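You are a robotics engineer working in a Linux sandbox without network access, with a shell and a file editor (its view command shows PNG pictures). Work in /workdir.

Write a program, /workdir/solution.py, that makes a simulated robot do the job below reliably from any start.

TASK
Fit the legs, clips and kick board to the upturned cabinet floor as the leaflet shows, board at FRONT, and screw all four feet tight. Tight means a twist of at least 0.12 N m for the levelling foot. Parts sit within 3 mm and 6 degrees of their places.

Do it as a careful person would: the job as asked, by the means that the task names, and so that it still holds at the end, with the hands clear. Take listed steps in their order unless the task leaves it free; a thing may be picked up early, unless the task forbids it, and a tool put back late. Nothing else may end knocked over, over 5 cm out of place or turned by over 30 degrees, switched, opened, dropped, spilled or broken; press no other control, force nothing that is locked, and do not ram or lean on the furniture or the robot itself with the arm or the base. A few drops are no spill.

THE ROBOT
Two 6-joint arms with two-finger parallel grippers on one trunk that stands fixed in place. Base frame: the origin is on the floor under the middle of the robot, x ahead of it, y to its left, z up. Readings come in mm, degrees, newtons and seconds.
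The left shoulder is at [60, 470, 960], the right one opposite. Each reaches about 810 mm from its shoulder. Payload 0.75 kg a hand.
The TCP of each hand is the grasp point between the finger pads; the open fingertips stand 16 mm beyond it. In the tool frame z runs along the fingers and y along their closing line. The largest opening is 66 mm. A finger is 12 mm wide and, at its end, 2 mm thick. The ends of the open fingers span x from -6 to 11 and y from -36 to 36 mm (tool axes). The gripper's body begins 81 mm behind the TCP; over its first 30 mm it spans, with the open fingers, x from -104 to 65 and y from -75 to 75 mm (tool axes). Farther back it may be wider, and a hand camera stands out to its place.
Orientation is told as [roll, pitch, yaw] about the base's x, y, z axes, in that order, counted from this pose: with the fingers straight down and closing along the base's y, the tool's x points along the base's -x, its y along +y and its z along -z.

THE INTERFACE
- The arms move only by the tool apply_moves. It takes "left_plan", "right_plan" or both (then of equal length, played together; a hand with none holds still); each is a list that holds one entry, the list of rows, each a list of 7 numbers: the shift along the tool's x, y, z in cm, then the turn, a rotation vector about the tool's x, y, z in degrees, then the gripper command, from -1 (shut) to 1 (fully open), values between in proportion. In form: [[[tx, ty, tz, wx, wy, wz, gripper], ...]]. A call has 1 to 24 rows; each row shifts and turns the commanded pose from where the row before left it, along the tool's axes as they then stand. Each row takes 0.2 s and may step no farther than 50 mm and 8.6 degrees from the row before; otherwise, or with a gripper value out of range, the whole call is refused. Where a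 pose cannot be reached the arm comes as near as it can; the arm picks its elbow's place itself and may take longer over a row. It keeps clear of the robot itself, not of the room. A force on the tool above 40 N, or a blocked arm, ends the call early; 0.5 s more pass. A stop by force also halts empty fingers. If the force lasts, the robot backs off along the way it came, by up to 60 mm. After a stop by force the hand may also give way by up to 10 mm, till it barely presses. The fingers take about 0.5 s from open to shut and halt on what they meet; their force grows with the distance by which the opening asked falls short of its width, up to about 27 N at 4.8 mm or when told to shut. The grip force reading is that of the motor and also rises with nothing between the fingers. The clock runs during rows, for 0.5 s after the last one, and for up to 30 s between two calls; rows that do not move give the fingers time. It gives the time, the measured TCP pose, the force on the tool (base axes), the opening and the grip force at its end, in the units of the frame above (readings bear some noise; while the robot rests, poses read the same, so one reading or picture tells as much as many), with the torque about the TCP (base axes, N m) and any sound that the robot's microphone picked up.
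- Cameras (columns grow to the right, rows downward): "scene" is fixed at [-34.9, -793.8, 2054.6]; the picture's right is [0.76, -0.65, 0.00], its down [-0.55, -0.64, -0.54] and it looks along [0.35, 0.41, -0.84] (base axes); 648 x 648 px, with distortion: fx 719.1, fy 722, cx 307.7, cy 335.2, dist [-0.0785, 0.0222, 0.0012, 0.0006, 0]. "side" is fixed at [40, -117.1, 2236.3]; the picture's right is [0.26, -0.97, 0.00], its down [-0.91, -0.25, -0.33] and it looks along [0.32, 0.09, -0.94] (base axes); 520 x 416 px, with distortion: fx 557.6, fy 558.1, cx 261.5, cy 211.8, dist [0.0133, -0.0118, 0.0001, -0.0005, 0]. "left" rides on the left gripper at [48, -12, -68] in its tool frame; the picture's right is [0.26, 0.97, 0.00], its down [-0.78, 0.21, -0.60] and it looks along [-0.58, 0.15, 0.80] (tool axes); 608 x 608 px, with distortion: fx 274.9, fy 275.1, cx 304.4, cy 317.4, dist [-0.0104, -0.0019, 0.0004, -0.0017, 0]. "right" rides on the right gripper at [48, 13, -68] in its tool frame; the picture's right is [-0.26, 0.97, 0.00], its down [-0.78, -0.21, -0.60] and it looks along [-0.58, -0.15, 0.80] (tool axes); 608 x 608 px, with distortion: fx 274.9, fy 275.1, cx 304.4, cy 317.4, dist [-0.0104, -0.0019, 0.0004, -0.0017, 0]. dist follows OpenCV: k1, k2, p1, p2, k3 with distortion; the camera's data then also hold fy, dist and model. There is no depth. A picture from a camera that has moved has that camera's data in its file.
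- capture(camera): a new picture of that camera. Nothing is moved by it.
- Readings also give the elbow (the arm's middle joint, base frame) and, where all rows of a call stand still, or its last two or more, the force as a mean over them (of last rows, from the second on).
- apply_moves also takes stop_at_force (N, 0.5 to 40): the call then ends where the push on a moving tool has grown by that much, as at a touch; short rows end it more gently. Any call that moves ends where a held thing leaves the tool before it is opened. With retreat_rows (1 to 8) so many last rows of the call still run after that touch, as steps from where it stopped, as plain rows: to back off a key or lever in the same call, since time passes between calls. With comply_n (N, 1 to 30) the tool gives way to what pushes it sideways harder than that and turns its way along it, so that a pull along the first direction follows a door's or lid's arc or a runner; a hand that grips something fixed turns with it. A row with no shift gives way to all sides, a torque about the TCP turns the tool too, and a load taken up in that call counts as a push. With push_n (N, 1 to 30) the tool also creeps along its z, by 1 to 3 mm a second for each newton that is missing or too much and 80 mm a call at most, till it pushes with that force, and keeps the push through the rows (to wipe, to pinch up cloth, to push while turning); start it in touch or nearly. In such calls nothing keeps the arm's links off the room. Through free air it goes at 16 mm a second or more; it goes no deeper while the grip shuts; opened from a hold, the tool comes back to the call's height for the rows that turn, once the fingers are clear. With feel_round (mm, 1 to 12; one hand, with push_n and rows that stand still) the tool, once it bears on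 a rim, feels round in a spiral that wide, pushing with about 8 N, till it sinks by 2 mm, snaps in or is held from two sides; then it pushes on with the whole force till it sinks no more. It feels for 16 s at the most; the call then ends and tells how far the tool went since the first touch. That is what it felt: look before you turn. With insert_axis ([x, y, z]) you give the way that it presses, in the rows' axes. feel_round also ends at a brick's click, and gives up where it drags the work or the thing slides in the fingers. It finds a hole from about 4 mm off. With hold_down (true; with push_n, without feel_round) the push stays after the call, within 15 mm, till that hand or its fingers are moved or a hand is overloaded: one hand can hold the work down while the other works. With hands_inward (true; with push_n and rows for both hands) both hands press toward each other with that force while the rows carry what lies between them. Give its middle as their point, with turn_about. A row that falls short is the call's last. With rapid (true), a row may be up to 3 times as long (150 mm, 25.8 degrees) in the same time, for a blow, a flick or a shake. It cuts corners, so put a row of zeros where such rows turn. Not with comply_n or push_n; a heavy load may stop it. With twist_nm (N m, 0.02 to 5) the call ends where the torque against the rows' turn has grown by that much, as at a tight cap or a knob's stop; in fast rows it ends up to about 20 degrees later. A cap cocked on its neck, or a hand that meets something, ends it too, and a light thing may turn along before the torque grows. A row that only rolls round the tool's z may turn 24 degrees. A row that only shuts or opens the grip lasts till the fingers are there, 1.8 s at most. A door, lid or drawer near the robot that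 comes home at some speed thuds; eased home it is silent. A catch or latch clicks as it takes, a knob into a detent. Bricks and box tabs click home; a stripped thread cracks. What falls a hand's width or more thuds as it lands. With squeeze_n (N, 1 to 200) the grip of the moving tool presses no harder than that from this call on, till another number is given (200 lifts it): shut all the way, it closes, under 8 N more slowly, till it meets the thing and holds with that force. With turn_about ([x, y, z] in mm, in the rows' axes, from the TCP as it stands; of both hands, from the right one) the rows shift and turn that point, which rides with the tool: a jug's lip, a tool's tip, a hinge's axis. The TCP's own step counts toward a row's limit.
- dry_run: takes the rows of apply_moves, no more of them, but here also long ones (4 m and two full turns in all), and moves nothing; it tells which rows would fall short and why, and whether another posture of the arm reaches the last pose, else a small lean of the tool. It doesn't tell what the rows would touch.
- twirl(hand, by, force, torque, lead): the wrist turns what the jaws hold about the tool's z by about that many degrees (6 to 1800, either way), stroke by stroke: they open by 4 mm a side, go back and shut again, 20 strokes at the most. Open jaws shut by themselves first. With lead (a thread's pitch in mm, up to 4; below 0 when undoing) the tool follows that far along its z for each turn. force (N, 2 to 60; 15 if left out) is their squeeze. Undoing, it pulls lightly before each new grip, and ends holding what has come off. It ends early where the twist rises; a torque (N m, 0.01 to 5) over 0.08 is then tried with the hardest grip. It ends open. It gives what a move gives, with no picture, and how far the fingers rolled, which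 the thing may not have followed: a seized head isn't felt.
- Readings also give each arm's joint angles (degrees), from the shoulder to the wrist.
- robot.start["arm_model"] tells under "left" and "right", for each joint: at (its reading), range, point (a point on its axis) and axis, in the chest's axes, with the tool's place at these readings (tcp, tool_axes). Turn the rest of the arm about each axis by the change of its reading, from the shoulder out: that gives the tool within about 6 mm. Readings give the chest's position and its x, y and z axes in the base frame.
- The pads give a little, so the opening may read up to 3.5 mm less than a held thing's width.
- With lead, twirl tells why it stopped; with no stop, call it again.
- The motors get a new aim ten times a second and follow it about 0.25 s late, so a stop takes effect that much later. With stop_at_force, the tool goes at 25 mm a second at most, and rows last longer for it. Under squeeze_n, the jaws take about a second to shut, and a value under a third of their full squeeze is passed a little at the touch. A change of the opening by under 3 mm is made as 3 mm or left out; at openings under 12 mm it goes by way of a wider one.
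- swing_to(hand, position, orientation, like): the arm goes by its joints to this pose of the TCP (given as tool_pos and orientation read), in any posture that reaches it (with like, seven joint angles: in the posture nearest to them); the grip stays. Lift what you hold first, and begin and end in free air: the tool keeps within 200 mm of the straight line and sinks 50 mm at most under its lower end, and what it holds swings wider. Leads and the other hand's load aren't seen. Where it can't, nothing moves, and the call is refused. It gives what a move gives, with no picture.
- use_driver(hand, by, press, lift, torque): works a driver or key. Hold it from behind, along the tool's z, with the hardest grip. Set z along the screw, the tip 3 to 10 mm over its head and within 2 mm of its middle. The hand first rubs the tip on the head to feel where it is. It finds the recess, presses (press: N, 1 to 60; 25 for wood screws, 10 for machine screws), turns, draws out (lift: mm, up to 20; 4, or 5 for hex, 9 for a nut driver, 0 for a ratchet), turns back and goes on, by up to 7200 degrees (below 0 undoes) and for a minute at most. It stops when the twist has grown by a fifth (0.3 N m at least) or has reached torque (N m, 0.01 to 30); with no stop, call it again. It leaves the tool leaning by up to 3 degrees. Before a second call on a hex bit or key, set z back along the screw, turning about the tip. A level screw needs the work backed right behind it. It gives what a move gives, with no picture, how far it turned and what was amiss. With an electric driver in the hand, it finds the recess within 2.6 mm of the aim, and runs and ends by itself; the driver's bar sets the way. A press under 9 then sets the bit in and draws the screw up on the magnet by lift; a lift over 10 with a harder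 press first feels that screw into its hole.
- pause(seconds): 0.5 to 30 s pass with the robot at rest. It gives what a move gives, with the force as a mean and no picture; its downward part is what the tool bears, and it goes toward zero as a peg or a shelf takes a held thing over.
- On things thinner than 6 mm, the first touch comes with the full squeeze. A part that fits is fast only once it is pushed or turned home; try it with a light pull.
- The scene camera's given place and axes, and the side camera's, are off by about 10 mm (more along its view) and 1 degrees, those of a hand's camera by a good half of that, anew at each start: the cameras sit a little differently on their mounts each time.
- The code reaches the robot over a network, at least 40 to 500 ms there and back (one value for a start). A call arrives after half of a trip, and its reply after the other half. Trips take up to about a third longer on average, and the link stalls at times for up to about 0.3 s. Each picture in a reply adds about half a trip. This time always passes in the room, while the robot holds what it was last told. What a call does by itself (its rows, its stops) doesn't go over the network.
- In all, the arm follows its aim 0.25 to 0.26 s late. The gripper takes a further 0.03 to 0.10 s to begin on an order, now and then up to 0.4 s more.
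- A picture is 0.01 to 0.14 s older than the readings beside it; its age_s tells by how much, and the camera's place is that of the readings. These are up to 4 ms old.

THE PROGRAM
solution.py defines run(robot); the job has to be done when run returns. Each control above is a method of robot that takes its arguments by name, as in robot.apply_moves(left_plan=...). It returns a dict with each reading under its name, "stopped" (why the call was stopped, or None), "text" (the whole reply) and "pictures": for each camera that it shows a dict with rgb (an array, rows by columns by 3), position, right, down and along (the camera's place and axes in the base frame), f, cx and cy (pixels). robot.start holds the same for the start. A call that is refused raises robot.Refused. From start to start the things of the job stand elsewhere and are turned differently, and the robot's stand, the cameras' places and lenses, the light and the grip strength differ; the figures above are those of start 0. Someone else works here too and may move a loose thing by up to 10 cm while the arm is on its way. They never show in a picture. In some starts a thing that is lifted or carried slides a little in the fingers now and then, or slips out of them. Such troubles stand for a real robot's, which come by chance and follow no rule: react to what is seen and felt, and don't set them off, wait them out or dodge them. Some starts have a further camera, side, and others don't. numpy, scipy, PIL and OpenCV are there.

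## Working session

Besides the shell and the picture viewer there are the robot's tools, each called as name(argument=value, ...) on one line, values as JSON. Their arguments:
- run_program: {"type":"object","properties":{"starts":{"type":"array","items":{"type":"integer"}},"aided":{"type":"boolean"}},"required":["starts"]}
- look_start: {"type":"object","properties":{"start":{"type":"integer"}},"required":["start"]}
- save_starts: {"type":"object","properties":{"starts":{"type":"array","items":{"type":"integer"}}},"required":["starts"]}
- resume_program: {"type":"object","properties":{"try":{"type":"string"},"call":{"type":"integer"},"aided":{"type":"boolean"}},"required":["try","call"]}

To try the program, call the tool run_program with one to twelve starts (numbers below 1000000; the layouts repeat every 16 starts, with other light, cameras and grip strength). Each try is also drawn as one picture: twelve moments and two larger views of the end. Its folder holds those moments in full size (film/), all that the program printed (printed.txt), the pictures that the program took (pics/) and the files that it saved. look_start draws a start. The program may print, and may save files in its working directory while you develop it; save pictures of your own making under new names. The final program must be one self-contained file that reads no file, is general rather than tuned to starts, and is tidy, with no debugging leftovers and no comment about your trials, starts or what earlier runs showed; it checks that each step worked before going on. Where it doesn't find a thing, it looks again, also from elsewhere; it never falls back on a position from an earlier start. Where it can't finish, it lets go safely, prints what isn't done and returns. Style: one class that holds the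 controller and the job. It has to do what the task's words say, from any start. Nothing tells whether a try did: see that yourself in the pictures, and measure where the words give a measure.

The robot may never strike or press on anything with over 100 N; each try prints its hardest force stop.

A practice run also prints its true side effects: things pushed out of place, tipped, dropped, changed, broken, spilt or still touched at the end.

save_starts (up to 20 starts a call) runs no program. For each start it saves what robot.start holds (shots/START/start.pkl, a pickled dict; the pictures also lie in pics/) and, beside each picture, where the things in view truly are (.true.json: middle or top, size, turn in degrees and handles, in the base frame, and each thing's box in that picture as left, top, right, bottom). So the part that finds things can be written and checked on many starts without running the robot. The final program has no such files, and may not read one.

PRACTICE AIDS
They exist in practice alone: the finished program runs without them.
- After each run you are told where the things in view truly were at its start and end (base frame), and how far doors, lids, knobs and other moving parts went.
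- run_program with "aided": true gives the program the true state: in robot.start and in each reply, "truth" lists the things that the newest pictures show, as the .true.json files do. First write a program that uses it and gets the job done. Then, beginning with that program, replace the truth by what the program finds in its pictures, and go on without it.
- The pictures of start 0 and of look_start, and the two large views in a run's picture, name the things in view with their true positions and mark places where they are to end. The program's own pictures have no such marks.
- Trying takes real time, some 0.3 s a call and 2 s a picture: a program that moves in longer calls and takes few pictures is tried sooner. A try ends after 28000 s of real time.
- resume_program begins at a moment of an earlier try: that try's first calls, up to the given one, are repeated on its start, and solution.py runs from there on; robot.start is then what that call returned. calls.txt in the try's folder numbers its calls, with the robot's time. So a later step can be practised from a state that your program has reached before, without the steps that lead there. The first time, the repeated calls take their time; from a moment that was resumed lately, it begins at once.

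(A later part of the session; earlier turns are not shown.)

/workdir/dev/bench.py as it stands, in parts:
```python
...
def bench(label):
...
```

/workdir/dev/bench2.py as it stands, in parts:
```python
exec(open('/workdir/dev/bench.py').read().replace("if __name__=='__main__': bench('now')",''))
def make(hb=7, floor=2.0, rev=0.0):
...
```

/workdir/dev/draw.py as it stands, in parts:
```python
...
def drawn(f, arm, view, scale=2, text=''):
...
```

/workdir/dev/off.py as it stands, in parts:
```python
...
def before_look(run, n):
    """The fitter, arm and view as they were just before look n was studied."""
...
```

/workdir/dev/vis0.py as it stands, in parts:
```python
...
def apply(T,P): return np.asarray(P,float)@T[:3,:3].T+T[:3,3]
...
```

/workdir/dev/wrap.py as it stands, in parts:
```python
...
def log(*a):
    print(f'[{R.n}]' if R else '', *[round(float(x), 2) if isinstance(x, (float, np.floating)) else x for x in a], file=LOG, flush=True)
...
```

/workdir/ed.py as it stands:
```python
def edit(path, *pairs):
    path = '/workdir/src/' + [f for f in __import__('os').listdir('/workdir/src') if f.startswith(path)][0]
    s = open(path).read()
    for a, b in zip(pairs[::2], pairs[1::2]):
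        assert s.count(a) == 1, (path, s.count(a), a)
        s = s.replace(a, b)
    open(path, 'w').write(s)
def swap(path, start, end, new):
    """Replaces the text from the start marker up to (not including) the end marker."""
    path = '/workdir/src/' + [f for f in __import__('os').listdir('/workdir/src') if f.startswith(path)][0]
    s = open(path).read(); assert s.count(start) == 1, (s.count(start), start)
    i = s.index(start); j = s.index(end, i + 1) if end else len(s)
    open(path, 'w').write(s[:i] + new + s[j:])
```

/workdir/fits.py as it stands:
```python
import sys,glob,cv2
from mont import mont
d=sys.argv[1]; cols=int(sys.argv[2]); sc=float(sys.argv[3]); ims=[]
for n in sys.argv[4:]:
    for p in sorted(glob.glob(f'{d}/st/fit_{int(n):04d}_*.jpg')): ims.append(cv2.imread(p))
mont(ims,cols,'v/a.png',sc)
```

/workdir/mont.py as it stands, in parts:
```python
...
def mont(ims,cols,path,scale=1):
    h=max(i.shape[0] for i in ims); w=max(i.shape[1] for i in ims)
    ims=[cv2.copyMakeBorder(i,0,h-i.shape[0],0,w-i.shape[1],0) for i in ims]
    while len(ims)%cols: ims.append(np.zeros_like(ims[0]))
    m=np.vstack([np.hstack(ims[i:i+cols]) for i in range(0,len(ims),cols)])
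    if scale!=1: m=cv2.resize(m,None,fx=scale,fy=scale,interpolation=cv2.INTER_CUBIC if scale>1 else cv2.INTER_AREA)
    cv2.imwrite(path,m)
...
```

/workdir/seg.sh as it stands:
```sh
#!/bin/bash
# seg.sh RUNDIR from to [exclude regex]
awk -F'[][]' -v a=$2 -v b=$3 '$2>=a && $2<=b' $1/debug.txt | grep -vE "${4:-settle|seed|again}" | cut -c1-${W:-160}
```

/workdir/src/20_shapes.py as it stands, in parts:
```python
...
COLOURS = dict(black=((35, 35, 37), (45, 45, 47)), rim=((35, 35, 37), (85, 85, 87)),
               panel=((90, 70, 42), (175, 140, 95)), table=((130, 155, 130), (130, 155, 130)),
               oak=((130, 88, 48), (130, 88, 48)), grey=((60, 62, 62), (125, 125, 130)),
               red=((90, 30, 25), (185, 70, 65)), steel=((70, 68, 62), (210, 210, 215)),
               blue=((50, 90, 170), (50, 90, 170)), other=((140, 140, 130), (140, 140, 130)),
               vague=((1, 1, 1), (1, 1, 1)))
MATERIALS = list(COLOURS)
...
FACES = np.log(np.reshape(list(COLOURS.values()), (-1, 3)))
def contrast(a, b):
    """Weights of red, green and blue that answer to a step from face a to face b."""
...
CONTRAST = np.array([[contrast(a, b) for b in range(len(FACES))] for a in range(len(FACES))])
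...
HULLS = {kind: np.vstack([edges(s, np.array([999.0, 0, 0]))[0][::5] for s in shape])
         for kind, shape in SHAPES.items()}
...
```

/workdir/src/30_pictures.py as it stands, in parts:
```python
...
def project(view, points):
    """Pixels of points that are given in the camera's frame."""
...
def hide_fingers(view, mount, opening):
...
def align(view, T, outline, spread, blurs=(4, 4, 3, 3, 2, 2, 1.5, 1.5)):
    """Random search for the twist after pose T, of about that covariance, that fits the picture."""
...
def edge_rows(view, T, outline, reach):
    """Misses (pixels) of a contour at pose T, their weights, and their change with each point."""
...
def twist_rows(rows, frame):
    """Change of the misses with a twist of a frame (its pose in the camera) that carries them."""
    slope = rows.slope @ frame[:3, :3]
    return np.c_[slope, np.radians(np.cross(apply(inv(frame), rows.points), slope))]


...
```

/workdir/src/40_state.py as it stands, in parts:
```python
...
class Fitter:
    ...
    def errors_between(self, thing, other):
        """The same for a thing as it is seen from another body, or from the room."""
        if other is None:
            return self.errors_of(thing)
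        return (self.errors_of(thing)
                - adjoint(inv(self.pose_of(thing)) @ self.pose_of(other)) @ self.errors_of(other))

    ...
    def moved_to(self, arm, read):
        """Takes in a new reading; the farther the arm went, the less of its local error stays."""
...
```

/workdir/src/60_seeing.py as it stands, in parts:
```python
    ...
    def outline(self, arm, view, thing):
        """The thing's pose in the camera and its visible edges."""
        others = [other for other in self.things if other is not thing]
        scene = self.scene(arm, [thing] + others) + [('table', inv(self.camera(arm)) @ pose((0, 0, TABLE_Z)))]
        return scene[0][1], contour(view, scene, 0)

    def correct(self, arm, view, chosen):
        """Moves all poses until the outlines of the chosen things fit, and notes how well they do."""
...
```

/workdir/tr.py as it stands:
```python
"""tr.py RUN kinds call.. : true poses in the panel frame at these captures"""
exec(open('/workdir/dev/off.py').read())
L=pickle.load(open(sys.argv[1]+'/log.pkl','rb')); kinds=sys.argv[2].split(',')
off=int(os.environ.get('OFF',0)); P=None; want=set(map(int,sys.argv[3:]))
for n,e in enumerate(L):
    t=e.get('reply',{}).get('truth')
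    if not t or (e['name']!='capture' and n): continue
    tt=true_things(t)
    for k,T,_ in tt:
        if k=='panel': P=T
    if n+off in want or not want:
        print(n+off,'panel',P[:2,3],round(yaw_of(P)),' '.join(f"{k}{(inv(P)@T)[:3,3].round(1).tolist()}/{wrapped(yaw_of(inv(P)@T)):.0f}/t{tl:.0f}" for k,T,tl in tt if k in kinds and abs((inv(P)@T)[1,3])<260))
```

View /workdir/v/a.png

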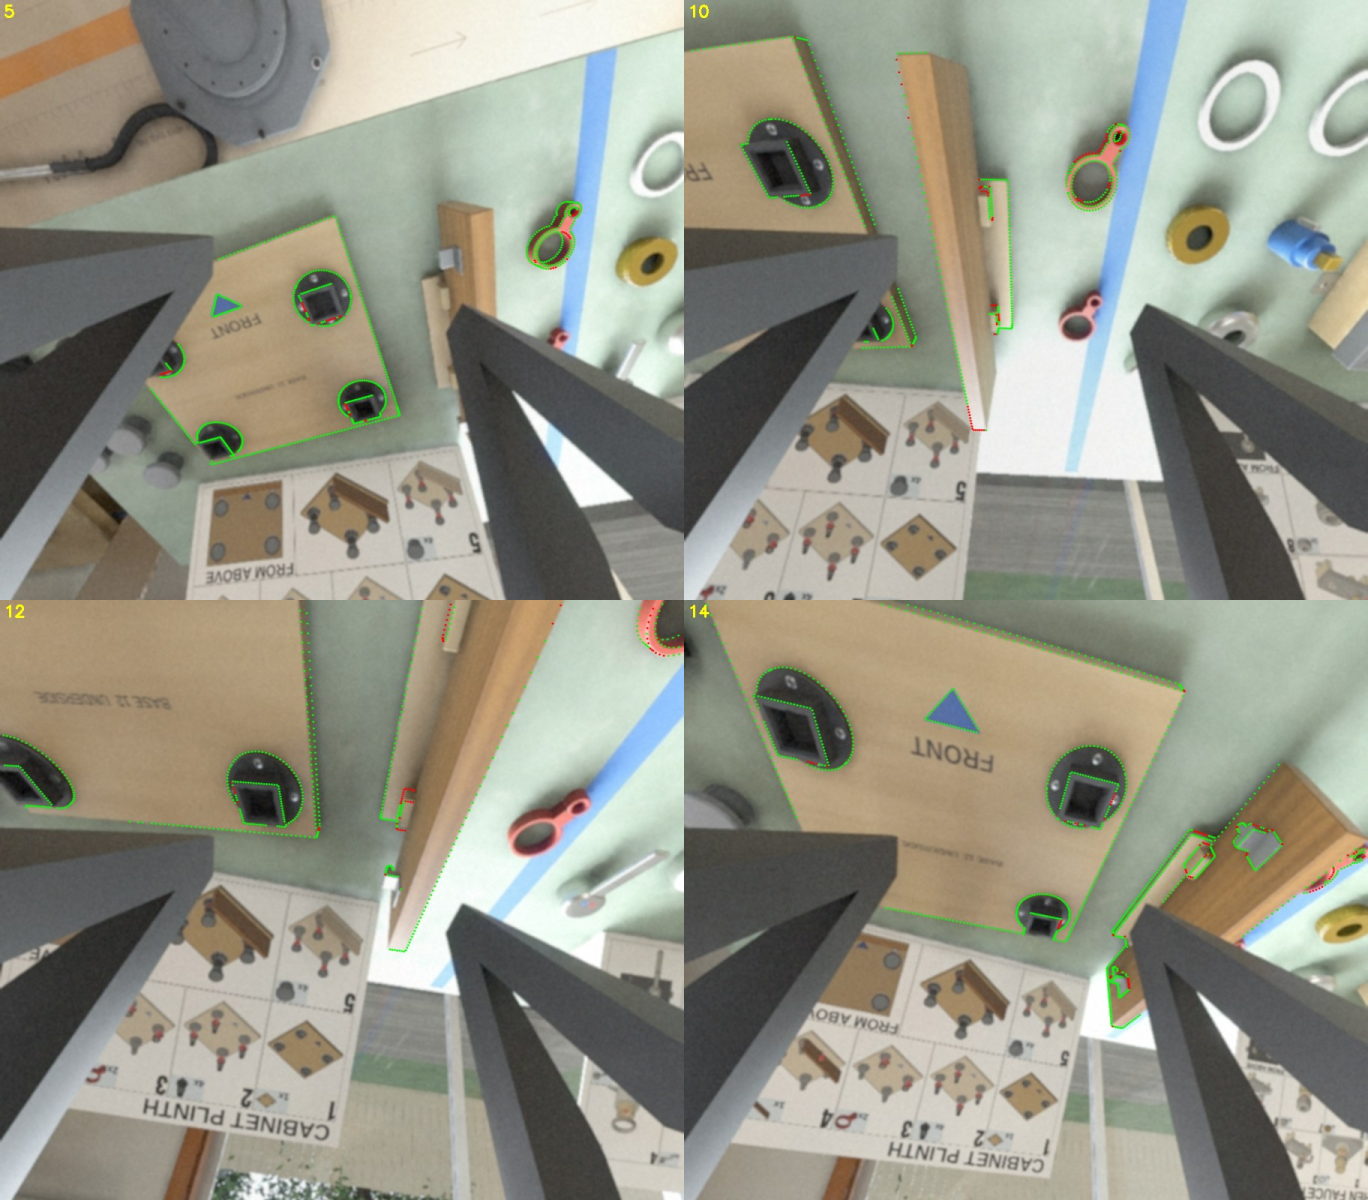

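```bash
cd /workdir && cat dev/off.py | head -60; W=220 ./seg.sh runs/016_start21 444 470 'settle' | head -70
```

```text
"""Offline helpers: load the program and a recorded run."""
import glob, pickle, sys, time, os
import numpy as np, cv2
sys.path.insert(0, '/workdir')
from mont import mont, gam, plot
for f in sorted(glob.glob('/workdir/src/*.py')): pass
exec(compile(''.join(open(f).read() for f in sorted(glob.glob('/workdir/src/*.py'))), 'src', 'exec'))
exec(open('/workdir/dev/draw.py').read())
np.set_printoptions(precision=2, suppress=True, linewidth=200)

def load(run):
    L = pickle.load(open(run + '/log.pkl', 'rb'))
    files = {c: sorted(glob.glob(run + f'/pics/*_{c}.png'), key=lambda f: int(os.path.basename(f).split('_')[0])) for c in ('left', 'right')}
    for n, e in enumerate(L):
        for c, p in e.get('reply', {}).get('pictures', {}).items():
            if c in ('left', 'right'):
                p['file'] = files[c].pop(0); p['rgb'] = cv2.imread(p['file'])[..., ::-1].copy()
    return L

class Fake:
    class Refused(Exception): pass
    def __init__(s, L): s.L = L; s.start = L[0]['reply']; s.n = 0
    def __getattr__(s, name):
        def call(**k):
            s.n += 1; e = s.L[s.n]; assert e['name'] == name, (s.n, name, e['name'])
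            if 'refused' in e: raise s.Refused(e['refused'])
            return e['reply']
        return call

def views_of(f, L):
    out = {a.side: [] for a in f.arms}
    for n, e in enumerate(L):
        if e['name'] == 'capture':
            arm = f.arms[e['args']['camera'] == 'right']; f.robot.n = n - 1
            v = f.capture(arm); v.n = n; out[arm.side].append(v)
        elif 'reply' in e: f.reading = e['reply']
    return out

def start_truth(n):
    import json
    T = {}
    for p in glob.glob(f'/workdir/shots/{n % 16}/pics/*.true.json'):
        for t in json.load(open(p))['things']: T[(t['name'], tuple(t['centre']))] = t
    tt = true_things(T.values()); tt.sort(key=lambda t: ['panel', 'board', 'rest', 'leg', 'foot', 'clip'].index(t[0]))
    return tt

import gzip
def log(*a): print(*[round(float(x), 2) if isinstance(x, (float, np.floating)) else x for x in a]) if VERBOSE else None
VERBOSE = False
def looks(run): return sorted(int(os.path.basename(p)[:4]) for p in glob.glob(run + '/st/*.pkl.gz'))
_cache = {}
def before_look(run, n):
    """The fitter, arm and view as they were just before look n was studied."""
    if run not in _cache:
        L = pickle.load(open(run + '/log.pkl', 'rb')); first = 0
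        m = [l for l in open(run + '/debug.txt') if 'resumed' in l]
        if m: first = int(m[0][1:m[0].index(']')])
        files = {c: sorted(glob.glob(run + f'/pics/*_{c}.png'), key=lambda f: int(os.path.basename(f).split('_')[0])) for c in ('left', 'right')}
        pics = {}
        for k in range(len(L) - 1, 0, -1):
[444] !! stopped: stopped in row 3 (left hand): the torque grew by the amount asked; the commanded pose is now the measured one
[445]    stroke 2.76 [1.32 4.25 0.9 ] 50.7 [11.6, -8.8, 0.7] [0.07, 0.28, 0.14]
[447]   look 447 left 0.3s pa0:0.94/64 re3:0.80/183 fo9:0.84/104
[447]    foot 1399.67 [ 87.99 104.89  82.43] 0.42 0.84 2 257.69
[448] CHECKPOINT tight_rear_left_foot call 448 time 1052.9
[448] plan rear right foot [ 616.18 -254.51  749.98] right 3.85 tilt 40.0 z 37.08 None
[451]     again foot 16.65 -0.0 2.0 0.62
[451]     again foot 16.35 -25.6 -3.2 0.52
[451]     again foot 17.7 1.6 -1.4 0.59
[451]     seed foot [ 614. -253.] 0.65 48
[451]   look 451 right 2.2s pa0:0.96/49 fo8:0.59/111 fo10:0.24/109? fo11:0.60/118
[451] SETBACK a foot is not where it was
[453] search ['foot']
[455]     again foot 14.1 5.6 13.6 0.74
[455]     again foot 13.2 -3.8 4.2 0.62
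[455]     again foot 13.5 -0.0 -1.6 0.59
[455]     seed foot [ 593. -334.] 0.34 100
[455]     seed foot [ 536. -334.] 0.1 105
[455]     seed foot [ 509. -340.] 0.09 111
[455]     seed foot [635.66 -65.04] 0.0 0
[455]   look 455 right 2.2s pa0:0.92/191 le6:0.81/54 fo8:0.66/94 fo10:0.57/88 fo11:0.59/90 cl12:0.92/85
[455] plan rear right foot [ 616.54 -254.96  749.98] right 3.84 tilt 40.0 z 37.08 None
[457]     again foot 16.95 5.8 5.4 0.66
[457]     again foot 15.9 -31.6 -31.6 0.33
[457]     again foot 17.4 1.4 1.4 0.62
[457]     seed foot [ 614. -253.] 0.44 52
[457]     seed foot [635.77 -65.04] 0.0 0
[457]   look 457 right 2.3s pa0:0.97/61 fo8:0.65/113 fo10:0.27/106? fo11:0.62/116
[457] SETBACK a foot is not where it was
[459] search ['foot']
[461]     again foot 14.4 -5.6 -0.6 0.64
[461]     again foot 13.2 -1.8 -0.8 0.59
[461]     again foot 13.65 -1.6 7.4 0.67
[461]     seed foot [ 593. -334.] 0.27 100
[461]     seed foot [ 509. -334.] 0.05 108
[461]     seed foot [ 536. -334.] 0.08 105
[461]     seed foot [635.72 -65.1 ] 0.0 0
[461]   look 461 right 2.1s pa0:0.93/187 le6:0.82/50 fo8:0.56/96 fo10:0.57/88 fo11:0.57/91 cl12:0.90/81
[461] plan rear right foot [ 616.88 -255.06  749.98] right 3.84 tilt 40.0 z 37.08 None
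[463]     again foot 15.9 -13.4 -38.8 0.3
[463]     again foot 17.55 -11.6 6.4 0.64
[463]     seed foot [ 614. -253.] 0.49 59
[463]     seed foot [635.79 -65.07] 0.0 0
[463]   look 463 right 1.8s pa0:0.98/59 fo8:0.71/112 fo10:0.26/106? fo11:0.64/118
[463] SETBACK a foot is not where it was
[465] search ['foot']
[467]     again foot 14.4 -2.6 9.4 0.71
[467]     again foot 13.2 2.2 -2.8 0.57
[467]     again foot 13.8 -0.2 3.8 0.64
[467]     seed foot [ 593. -334.] 0.25 101
[467]     seed foot [ 512. -340.] 0.12 111
[467]     seed foot [635.68 -65.18] 0.0 0
[467]   look 467 right 2.2s pa0:0.92/184 le6:0.84/49 fo8:0.59/96 fo10:0.61/88 fo11:0.60/92 cl12:0.94/81
[467] plan rear right foot [ 617.05 -255.11  749.98] right 3.85 tilt 40.0 z 37.08 None
[469]     again foot 16.8 1.8 3.8 0.63
[469]     again foot 17.55 -4.6 2.8 0.6
[469]     seed foot [635.78 -65.13] 0.0 20
[469]   look 469 right 1.4s pa0:0.92/62 fo8:0.62/112 fo10:0.69/107 fo11:0.56/117
[469]    approach [-0.18  0.2   0.01  0.01 -0.   -0.07] 13.89
```

```bash
cd /workdir && python3 fits.py runs/016_start21 2 0.75 451 457 463 468; python3 tr.py runs/016_start21 foot 451 457 463
```

```text
451 panel [540.  34.] 5 foot[38.0, -219.1, 0.0]/-2/t0 foot[87.5, 104.8, 82.0]/-18/t0 foot[115.7, -214.9, 0.0]/-20/t0
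457 panel [540.  34.] 5 foot[38.0, -219.1, 0.0]/-2/t0 foot[87.5, 104.8, 82.0]/-18/t0 foot[115.7, -214.9, 0.0]/-20/t0
463 panel [540.  34.] 5 foot[38.0, -219.1, 0.0]/-2/t0 foot[87.5, 104.8, 82.0]/-18/t0 foot[115.7, -214.9, 0.0]/-20/t0
```

View /workdir/v/a.png

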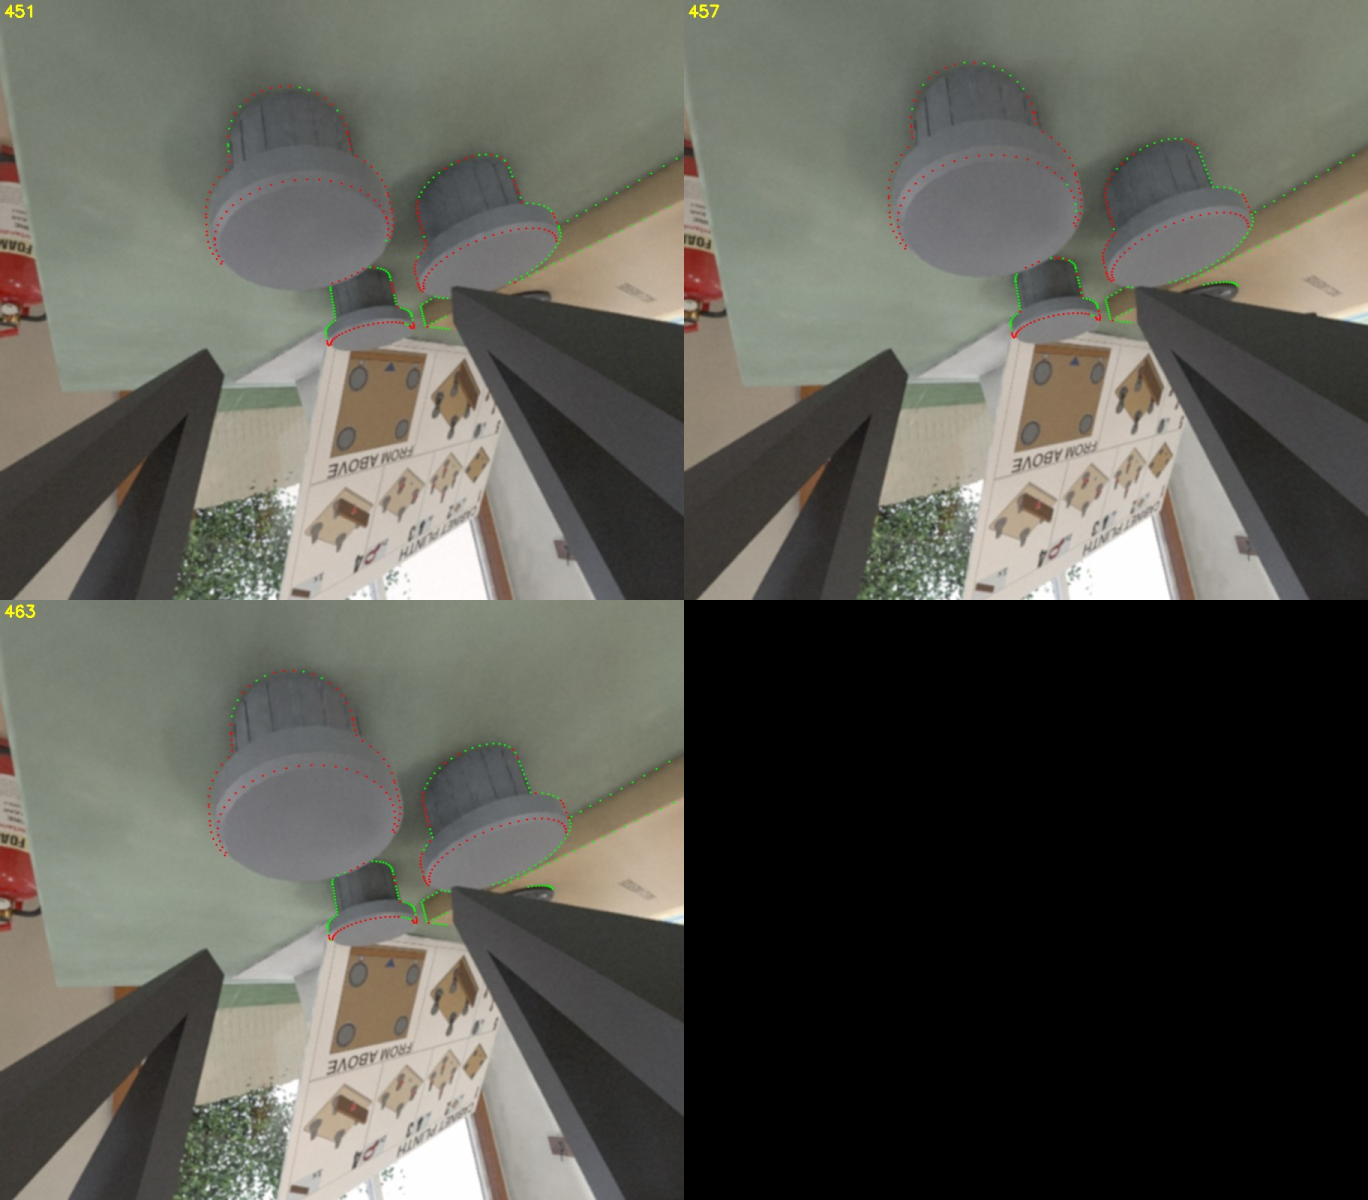

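```bash
cd /workdir && cat dev/bench.py | head -70; sed -n 60,100p dev/off.py; cat dev/zoom.py
```

```text
exec(open('/workdir/dev/off.py').read())
B=[]
for p in sorted(glob.glob('/tmp/bench_*.pkl')):
    for run,n,d,side in pickle.load(open(p,'rb')):
        _,_,view=before_look(run,n); f=Fitter.__new__(Fitter); f.__dict__.update(d); arm=f.arms[side=='right']; hide_fingers(view,arm.mount,view.opening); B.append((f,arm,view,run))
def bench(label):
    acc={}; rng=np.random.default_rng(0)
    for f,arm,view,run in B:
        for t in f.things:
            if t.points<40 or t.share<0.2: continue
            r=[]; keep=t.local
            for d in (0,2.5,30):
                a=rng.uniform(0,7); t.local=keep@pose((d*np.cos(a),d*np.sin(a),0.5*d*(d<5)))
                T,o=f.outline(arm,view,t); r.append(edge_rows(view,T,o,2.5).fits.mean() if len(o.points)>20 else np.nan)
                if d==0: n=len(o.points)
            t.local=keep; acc.setdefault(t.kind+('H' if t is arm.held else ''),[]).append(r+[n])
    print(label)
    for k,v in sorted(acc.items()):
        v=np.array(v); print(f'  {k:7}{len(v):4} n{np.median(v[:,3]):4.0f} true',np.nanpercentile(v[:,0],[2,10,50]),'2.5mm',np.nanpercentile(v[:,1],[50,90]),'30mm',np.nanpercentile(v[:,2],[50,90,98]))
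if __name__=='__main__': bench('now')
        for k in range(len(L) - 1, 0, -1):
            for c, p in L[k].get('reply', {}).get('pictures', {}).items():
                if c in files: p['file'] = files[c].pop(); pics[k + first] = (p, L[k]['reply'].get('truth'))
        _cache[run] = pics
    p, truth = _cache[run][n]; p = dict(p, rgb=cv2.imread(p['file'])[..., ::-1].copy())
    d, side, read, opening, search = pickle.load(gzip.open(f'{run}/st/{n:04d}.pkl.gz'))
    f = Fitter.__new__(Fitter); f.__dict__.update(d); view = read_picture(p); view.read, view.opening, view.n, view.truth, view.search = read, opening, n, truth, search
    return f, f.arms[side == 'right'], view
"""zoom.py RUN cols scale n:kind[:index] ... -> crops of raw picture and fit around a thing"""
exec(open('/workdir/dev/off.py').read())
run=sys.argv[1]; ims=[]
for a in sys.argv[4:]:
    if '/' in a: run=a; continue
    n,kind,*ix=a.split(':'); f,arm,view=before_look(run,int(n)); f.moved_to(arm,view.read); hide_fingers(view,arm.mount,view.opening)
    th=f.things[int(ix[0])] if ix else min(f.all_of(kind),key=lambda t:np.linalg.norm(f.pose_of(t)[:3,3]-f.pose_of(arm)[:3,3]))
    f.study(arm,view); T=inv(f.camera(arm))@f.pose_of(th); c=project(view,apply(T,HULLS[th.kind].mean(0)))
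    S=float(sys.argv[3]); h=int(os.environ.get('H',75)); x,y=(np.clip(c,h,608-h)-h).astype(int)
    full=drawn(f,arm,view,S); raw=cv2.resize((255*(view.image[...,::-1]/255.)**0.7).astype(np.uint8),None,fx=S,fy=S,interpolation=cv2.INTER_CUBIC)
    for im in ([raw,full] if os.environ.get('RAW','1')=='1' else [full]):
        im=im[int(y*S):int((y+2*h)*S),int(x*S):int((x+2*h)*S)].copy(); cv2.putText(im,f'{n} {th.share:.2f}/{th.points}',(5,20),0,0.6,(0,255,255),2); ims.append(im)
mont(ims,int(sys.argv[2]),'v/a.png',1)
```

```bash
cd /workdir && H=135 python3 dev/zoom.py runs/016_start21 4 1.4 451:foot:10 469:foot:10 455:foot:10 28:foot:11 && python3 - <<'E'
exec(open('/workdir/dev/off.py').read())
f,arm,view=before_look('runs/016_start21',451)
im=view.image
for y in (100,):
    print([tuple(im[y+10,x].round().astype(int)) for x in range(192,214,2)])
    print([tuple(im[y+10,x].round().astype(int)) for x in range(298,322,2)])
print([tuple(im[200,x].round().astype(int)) for x in range(174,200,2)])
print([tuple(im[y,262].round().astype(int)) for y in range(66,260,6)])
E
```

```text
[(np.int64(68), np.int64(74), np.int64(66)), (np.int64(67), np.int64(72), np.int64(64)), (np.int64(65), np.int64(70), np.int64(62)), (np.int64(63), np.int64(68), np.int64(60)), (np.int64(59), np.int64(65), np.int64(56)), (np.int64(56), np.int64(61), np.int64(53)), (np.int64(51), np.int64(56), np.int64(49)), (np.int64(47), np.int64(51), np.int64(46)), (np.int64(46), np.int64(49), np.int64(45)), (np.int64(47), np.int64(49), np.int64(50)), (np.int64(45), np.int64(48), np.int64(49))]
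[(np.int64(44), np.int64(46), np.int64(46)), (np.int64(47), np.int64(50), np.int64(49)), (np.int64(48), np.int64(50), np.int64(47)), (np.int64(46), np.int64(48), np.int64(44)), (np.int64(50), np.int64(52), np.int64(46)), (np.int64(52), np.int64(55), np.int64(48)), (np.int64(52), np.int64(55), np.int64(47)), (np.int64(55), np.int64(58), np.int64(51)), (np.int64(56), np.int64(60), np.int64(51)), (np.int64(58), np.int64(63), np.int64(53)), (np.int64(61), np.int64(66), np.int64(57)), (np.int64(61), np.int64(67), np.int64(57))]
[(np.int64(95), np.int64(103), np.int64(90)), (np.int64(94), np.int64(102), np.int64(88)), (np.int64(92), np.int64(100), np.int64(86)), (np.int64(91), np.int64(98), np.int64(83)), (np.int64(89), np.int64(96), np.int64(82)), (np.int64(89), np.int64(96), np.int64(84)), (np.int64(89), np.int64(94), np.int64(87)), (np.int64(91), np.int64(92), np.int64(93)), (np.int64(97), np.int64(98), np.int64(100)), (np.int64(99), np.int64(99), np.int64(103)), (np.int64(100), np.int64(101), np.int64(103)), (np.int64(102), np.int64(102), np.int64(106)), (np.int64(100), np.int64(100), np.int64(103))]
[(np.int64(69), np.int64(73), np.int64(64)), (np.int64(64), np.int64(70), np.int64(60)), (np.int64(53), np.int64(57), np.int64(48)), (np.int64(45), np.int64(47), np.int64(48)), (np.int64(51), np.int64(52), np.int64(53)), (np.int64(50), np.int64(52), np.int64(53)), (np.int64(51), np.int64(54), np.int64(55)), (np.int64(50), np.int64(54), np.int64(54)), (np.int64(53), np.int64(56), np.int64(57)), (np.int64(49), np.int64(52), np.int64(52)), (np.int64(49), np.int64(51), np.int64(52)), (np.int64(63), np.int64(66), np.int64(68)), (np.int64(67), np.int64(69), np.int64(71)), (np.int64(64), np.int64(68), np.int64(68)), (np.int64(64), np.int64(67), np.int64(68)), (np.int64(74), np.int64(74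), np.int64(76)), (np.int64(76), np.int64(76), np.int64(77)), (np.int64(71), np.int64(71), np.int64(72)), (np.int64(74), np.int64(74), np.int64(77)), (np.int64(70), np.int64(72), np.int64(74)), (np.int64(74), np.int64(74), np.int64(75)), (np.int64(76), np.int64(76), np.int64(79)), (np.int64(77), np.int64(77), np.int64(80)), (np.int64(78), np.int64(78), np.int64(81)), (np.int64(79), np.int64(80), np.int64(82)), (np.int64(81), np.int64(81), np.int64(83)), (np.int64(82), np.int64(82), np.int64(85)), (np.int64(82), np.int64(82), np.int64(85)), (np.int64(83), np.int64(85), np.int64(86)), (np.int64(88), np.int64(88), np.int64(90)), (np.int64(88), np.int64(87), np.int64(89)), (np.int64(87), np.int64(88), np.int64(91)), (np.int64(91), np.int64(96), np.int64(87))]
```

View /workdir/v/a.png

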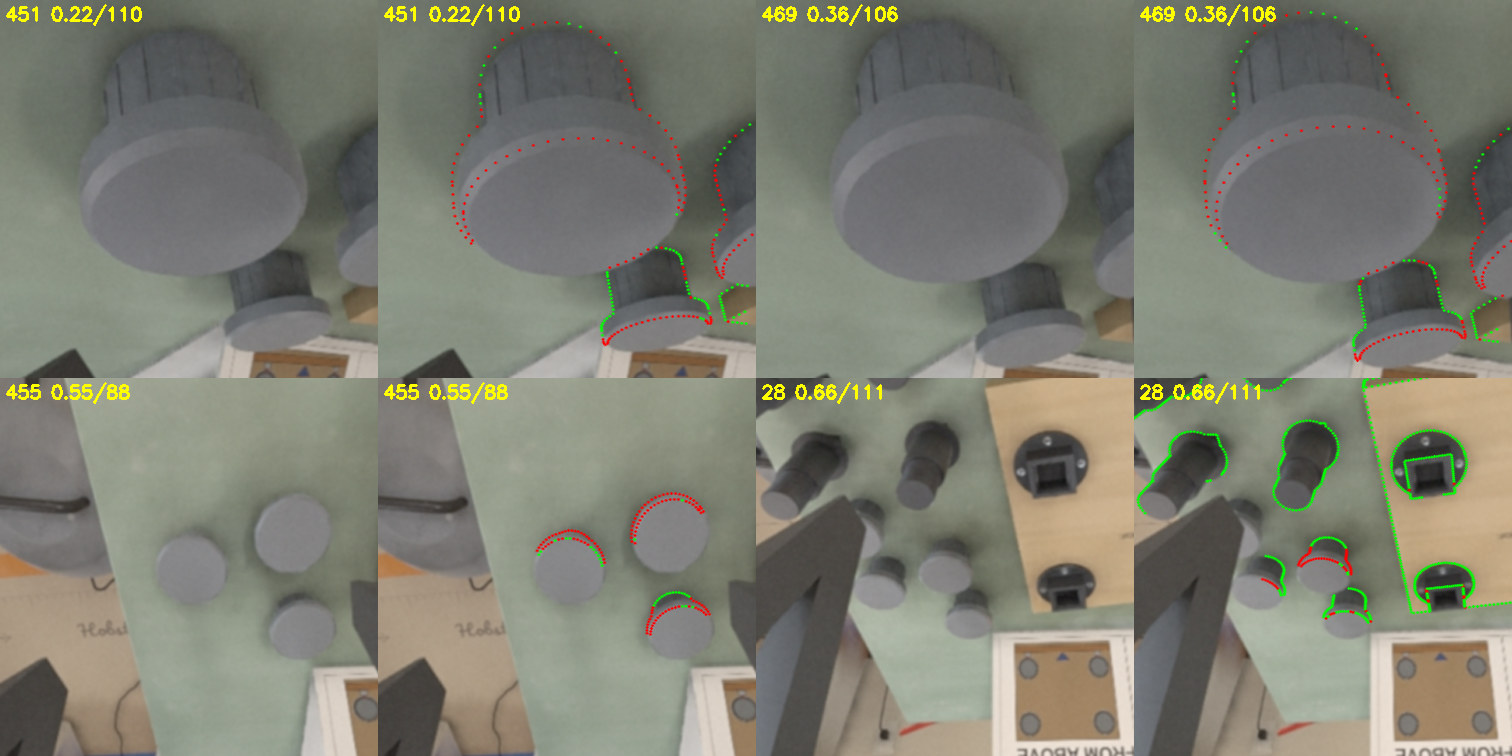

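```bash
cd /workdir && cat dev/draw.py; python3 - <<'E'
exec(open('/workdir/dev/off.py').read())
g=MATERIALS.index('grey'); t=MATERIALS.index('table')
print(CONTRAST[2*g+1,2*t+1], CONTRAST[2*g,2*t+1], CONTRAST[2*g,2*g+1])
f,arm,view=before_look('runs/016_start21',455); f.moved_to(arm,view.read); hide_fingers(view,arm.mount,view.opening)
th=f.things[10]; T,o=f.outline(arm,view,th); print(len(o.points)); print(np.c_[np.degrees(np.arctan2(o.points[:,1],o.points[:,0])),np.linalg.norm(o.points[:,:2],axis=1),o.points[:,2],o.weights][::4])
E
```

```text
NAMES = {'cabinet floor panel': 'panel', 'cabinet leg': 'leg', 'kick board clip': 'clip', 'oak kick board': 'board', 'levelling foot': 'foot', 'board rest': 'rest'}
MIDDLE = dict(panel=(0, 0, 19), leg=(0, 0, 43), clip=(-11.75, 0, 7), board=(7.75, 0, 46), foot=(0, 0, 18), rest=(0, 0, 13))
def true_things(truth):
    out = []
    for t in truth:
        k = NAMES.get(t['name'])
        if k: out.append((k, upright(t['centre'], t['yaw'] + 90) @ pose(-np.array(MIDDLE[k])), t.get('tilt', 0)))
    return out
def drawn(f, arm, view, scale=2, text=''):
    im = (255 * (view.image[..., ::-1] / 255.) ** 0.7).astype(np.uint8)
    im = cv2.resize(im, None, fx=scale, fy=scale, interpolation=cv2.INTER_CUBIC)
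    scene = f.scene(arm)
    P = lambda p: tuple(np.round(((p + 0.5) * scale - 0.5) * 8).astype(int).tolist())
    for i in range(len(f.things)):
        o = contour(view, scene, i)
        if len(o.points) < 3: continue
        r = edge_rows(view, scene[i][1], o, 2); px = project(view, r.points)
        for p, ok in zip(px, r.fits):
            cv2.circle(im, P(p), 6, (0, 255, 0) if ok else (0, 0, 255), -1, cv2.LINE_AA, 3)
    cv2.putText(im, text, (5, 22), 0, 0.7, (0, 255, 255), 2)
    return im
[-0.42  1.21 -0.78] [-0.08  1.   -0.33] [0.2 0.2 0.2]
88
[[ 166.02   18.7     0.     -0.08    1.     -0.33]
 [-163.34   18.7     0.     -0.08    1.     -0.33]
 [ 158.36   18.7     0.     -0.08    1.     -0.33]
 [-152.67   25.85   28.     -0.08    1.     -0.33]
 [-129.06   25.85   28.     -0.08    1.     -0.33]
 [ 107.     25.85   28.     -0.08    1.     -0.33]
 [ 130.61   25.85   28.     -0.08    1.     -0.33]
 [-111.36   25.85   34.5    -0.42    1.21   -0.78]
 [ -87.75   25.85   34.5    -0.42    1.21   -0.78]
 [ -64.14   25.85   34.5    -0.42    1.21   -0.78]
 [ -40.54   25.85   34.5    -0.42    1.21   -0.78]
 [ -16.93   25.85   34.5    -0.42    1.21   -0.78]
 [   6.68   25.85   34.5    -0.42    1.21   -0.78]
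 [  30.28   25.85   34.5    -0.42    1.21   -0.78]
 [  53.89   25.85   34.5    -0.42    1.21   -0.78]
 [  77.5    25.85   34.5    -0.42    1.21   -0.78]
 [  89.9    25.85   33.42    0.42   -1.21    0.78]
 [-175.36   24.1    36.     -0.2    -0.2    -0.2 ]
 [-150.53   24.1    36.     -0.2    -0.2    -0.2 ]
 [-125.7    24.1    36.     -0.2    -0.2    -0.2 ]
 [ 116.36   24.1    36.     -0.2    -0.2    -0.2 ]
 [ 141.19   24.1    36.     -0.2    -0.2    -0.2 ]]
```

```bash
cd /workdir && sed -i "s/    scene = f.scene(arm)$/    scene = f.scene(arm) + [('table', inv(f.camera(arm)) @ pose((0, 0, TABLE_Z)))]/" dev/draw.py && python3 - <<'E'
exec(open('/workdir/dev/off.py').read())
ims=[]
for n in (451,457,463):
    f,arm,view=before_look('runs/016_start21',n); f.moved_to(arm,view.read); hide_fingers(view,arm.mount,view.opening)
    th=f.things[10]; T,o=f.outline(arm,view,th)
    E=f.errors_between(th,arm); S=E@f.covariance@E.T; print('sd',np.sqrt(np.diag(S)))
    J=twist_rows(edge_rows(view,T,o,1),T); print('px',np.sqrt(np.mean((J@S*J).sum(1))))
    print(align(view,T,o,2*S)); print(align(view,T,o,2*S+np.diag([9,9,1,0,0,0])))
    f.correct(arm,view,f.things); print([(t.kind,round(t.share,2),t.points) for t in f.things if t.points])
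    ims.append(drawn(f,arm,view,2,str(n))[60:700,300:1000])
mont(ims,3,'v/a.png',0.75)
E
```

```text
sd [1.28 1.29 1.04 0.27 0.27 4.03]
px 4.173168218466568
(array([-2.68, -2.4 ,  1.24,  0.29, -1.51, -2.94]), np.float64(0.3151421768689513))
(array([-3.11, -2.56,  1.54,  0.72, -0.95, -2.99]), np.float64(0.31399386720626205))
[('panel', np.float64(0.96), 49), ('foot', np.float64(0.6), 111), ('foot', np.float64(0.27), 109), ('foot', np.float64(0.58), 114)]
sd [1.2  1.2  1.04 0.27 0.26 4.02]
px 4.136196928186192
(array([-3.21, -1.82,  1.39,  0.59, -0.32, -3.22]), np.float64(0.287336954116133))
(array([-3.25, -1.95,  1.79,  0.68, -0.8 , -3.97]), np.float64(0.3007848038623781))
[('panel', np.float64(0.95), 61), ('foot', np.float64(0.65), 113), ('foot', np.float64(0.32), 106), ('foot', np.float64(0.53), 116)]
sd [1.17 1.16 1.04 0.27 0.26 4.01]
px 4.037936617850974
(array([-3.59, -1.58,  1.36,  0.81, -0.34, -2.08]), np.float64(0.29776043547440123))
(array([-3.44, -1.63,  1.69,  0.95, -0.87, -3.04]), np.float64(0.3119003282095469))
[('panel', np.float64(0.98), 59), ('foot', np.float64(0.71), 112), ('foot', np.float64(0.59), 109), ('foot', np.float64(0.5), 118)]
```

View /workdir/v/a.png

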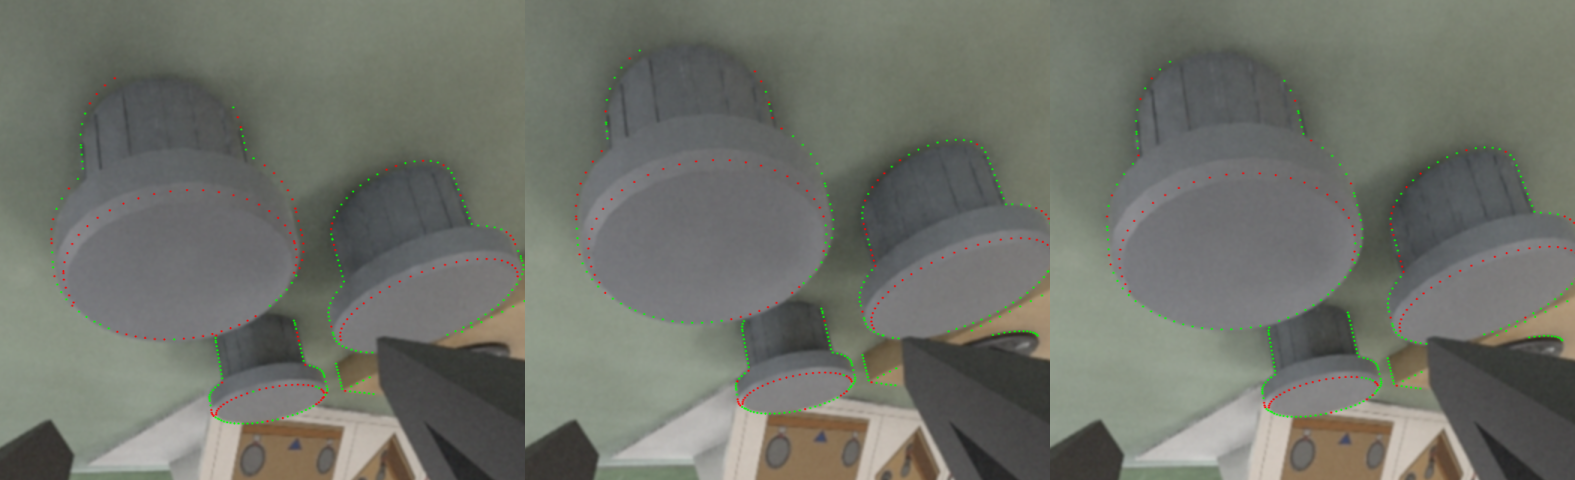

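```bash
cd /workdir && ls -la /tmp/bench_* ; grep -l "bench_" dev/*.py; cat $(grep -l "bench_" dev/*.py | grep -v "dev/bench.py" | head -1); cat par.sh
```

```text
-rw-r--r-- 1 agent agent 760166 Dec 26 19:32 /tmp/bench_015_start0.pkl
-rw-r--r-- 1 agent agent 160155 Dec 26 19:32 /tmp/bench_015_start1.pkl
-rw-r--r-- 1 agent agent 538836 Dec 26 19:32 /tmp/bench_015_start2.pkl
-rw-r--r-- 1 agent agent 848221 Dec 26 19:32 /tmp/bench_015_start3.pkl
dev/bench.py
dev/bench0.py
"""Stores fitted states for a benchmark of edge rules -> /tmp/bench_RUN.pkl (look numbers and fitted fitter)"""
exec(open('/workdir/dev/off.py').read())
for run in sys.argv[1:]:
    out=[]
    for n in looks(run)[1::3]:
        f,arm,view=before_look(run,n)
        if not f.things: continue
        f.study(arm,view); f.bare=None; f.covariance=None
        out.append((run,n,f.__dict__,arm.side))
    pickle.dump(out,open('/tmp/bench_'+os.path.basename(run)+'.pkl','wb'))
#!/bin/bash
export OMP_NUM_THREADS=1 OPENBLAS_NUM_THREADS=1
s=$1; shift; a=(); b=(); i=0; for x in "$@"; do if (( i++ % 2 )); then b+=($x); else a+=($x); fi; done
python3 $s "${a[@]}" > /tmp/a.txt 2>&1 & python3 $s "${b[@]}" > /tmp/b.txt 2>&1; wait; cat /tmp/a.txt /tmp/b.txt
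```

```bash
cd /workdir && python3 - <<'E'
from ed import *
edit('20', "grey=((60, 62, 62), (125, 125, 130)),", "grey=((100, 100, 104), (100, 100, 104)),")
E
time ./par.sh dev/bench0.py runs/016_start20 runs/016_start21
```

```text
real	0m50.358s
user	1m27.807s
sys	0m1.266s
```

```bash
cd /workdir && cat > dev/b2.py <<'E'
exec(open('/workdir/dev/bench.py').read().replace("if __name__=='__main__': bench('now')",""))
def setcol(side,top):
    global FACES,CONTRAST
    COLOURS['grey']=(side,top); FACES=np.log(np.reshape(list(COLOURS.values()), (-1, 3))); CONTRAST=np.array([[contrast(a, b) for b in range(len(FACES))] for a in range(len(FACES))])
for f,*_ in B:
    for t in f.things:
        if t.kind!='foot': t.points=0
for c in [((60,62,62),(125,125,130)),((100,100,104),)*2,((80,80,83),)*2,((80,80,83),(125,125,130)),((72,73,75),(120,120,125))]:
    setcol(*c); bench(str(c))
E
python3 dev/b2.py
```

```text
((60, 62, 62), (125, 125, 130))
  foot    371 n  93 true [0.5  0.62 0.78] 2.5mm [0.33 0.63] 30mm [0.07 0.19 0.36]
  footH    22 n  76 true [0.55 0.62 0.74] 2.5mm [0.18 0.37] 30mm [0.04 0.12 0.15]
((100, 100, 104), (100, 100, 104))
  foot    371 n  70 true [0.29 0.53 0.81] 2.5mm [0.35 0.69] 30mm [0.06 0.16 0.26]
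  footH    22 n  66 true [0.46 0.5  0.68] 2.5mm [0.17 0.32] 30mm [0.05 0.13 0.15]
((80, 80, 83), (80, 80, 83))
  foot    371 n  70 true [0.29 0.53 0.81] 2.5mm [0.35 0.69] 30mm [0.06 0.16 0.26]
  footH    22 n  66 true [0.46 0.49 0.67] 2.5mm [0.17 0.32] 30mm [0.05 0.13 0.15]
((80, 80, 83), (125, 125, 130))
  foot    371 n  70 true [0.29 0.53 0.81] 2.5mm [0.35 0.69] 30mm [0.06 0.16 0.26]
  footH    22 n  66 true [0.46 0.49 0.67] 2.5mm [0.17 0.32] 30mm [0.05 0.13 0.15]
((72, 73, 75), (120, 120, 125))
  foot    371 n  72 true [0.5  0.62 0.84] 2.5mm [0.37 0.7 ] 30mm [0.07 0.2  0.35]
  footH    22 n  62 true [0.48 0.56 0.74] 2.5mm [0.21 0.34] 30mm [0.05 0.12 0.15]
```

```bash
cd /workdir && python3 - <<'E'
from ed import *
edit('20', "grey=((100, 100, 104), (100, 100, 104)),", "grey=((72, 73, 75), (120, 120, 125)),")
E
./par.sh dev/bench0.py runs/016_start20 runs/016_start21 runs/015_start0 runs/015_start3
cat > dev/b3.py <<'E'
exec(open('/workdir/dev/bench.py').read().replace("if __name__=='__main__': bench('now')",""))
kind=sys.argv[1]; out=[]
for f,arm,view,run in B:
    for t in f.things:
        if t.kind==kind and t.points>=40:
            T,o=f.outline(arm,view,t)
            if len(o.points)>20: out.append((edge_rows(view,T,o,2.5).fits.mean(),T,f,arm,view,run,t))
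out.sort(key=lambda o:o[0]); print(len(out),np.percentile([o[0] for o in out],[2,10,50]))
ims=[]
for s,T,f,arm,view,run,t in out[:int(sys.argv[2])*15:int(sys.argv[2])]:
    c=project(view,apply(T,HULLS[kind].mean(0))); h=int(np.clip(45*275/T[2,3],40,150)); x,y=(np.clip(c,h,608-h)-h).astype(int); S=150/h
    im=drawn(f,arm,view,S)[int(y*S):int(y*S)+299,int(x*S):int(x*S)+299].copy(); im=cv2.resize(im,(300,300)); cv2.putText(im,f'{run[-2:]} {view.n} {s:.2f}',(5,20),0,0.6,(0,255,255),2); ims.append(im)
mont(ims,5,'v/a.png',1)
E
python3 dev/b3.py foot 3
```

```text
Traceback (most recent call last):
  File "/workdir/dev/bench0.py", line 8, in <module>
    f.study(arm,view); f.bare=None; f.covariance=None
    ~~~~~~~^^^^^^^^^^
  File "src", line 1276, in study
AttributeError: 'types.SimpleNamespace' object has no attribute 'trust'
Traceback (most recent call last):
  File "/workdir/dev/bench0.py", line 8, in <module>
    f.study(arm,view); f.bare=None; f.covariance=None
    ~~~~~~~^^^^^^^^^^
  File "src", line 1276, in study
AttributeError: 'types.SimpleNamespace' object has no attribute 'trust'
398 [0.53 0.63 0.83]
```

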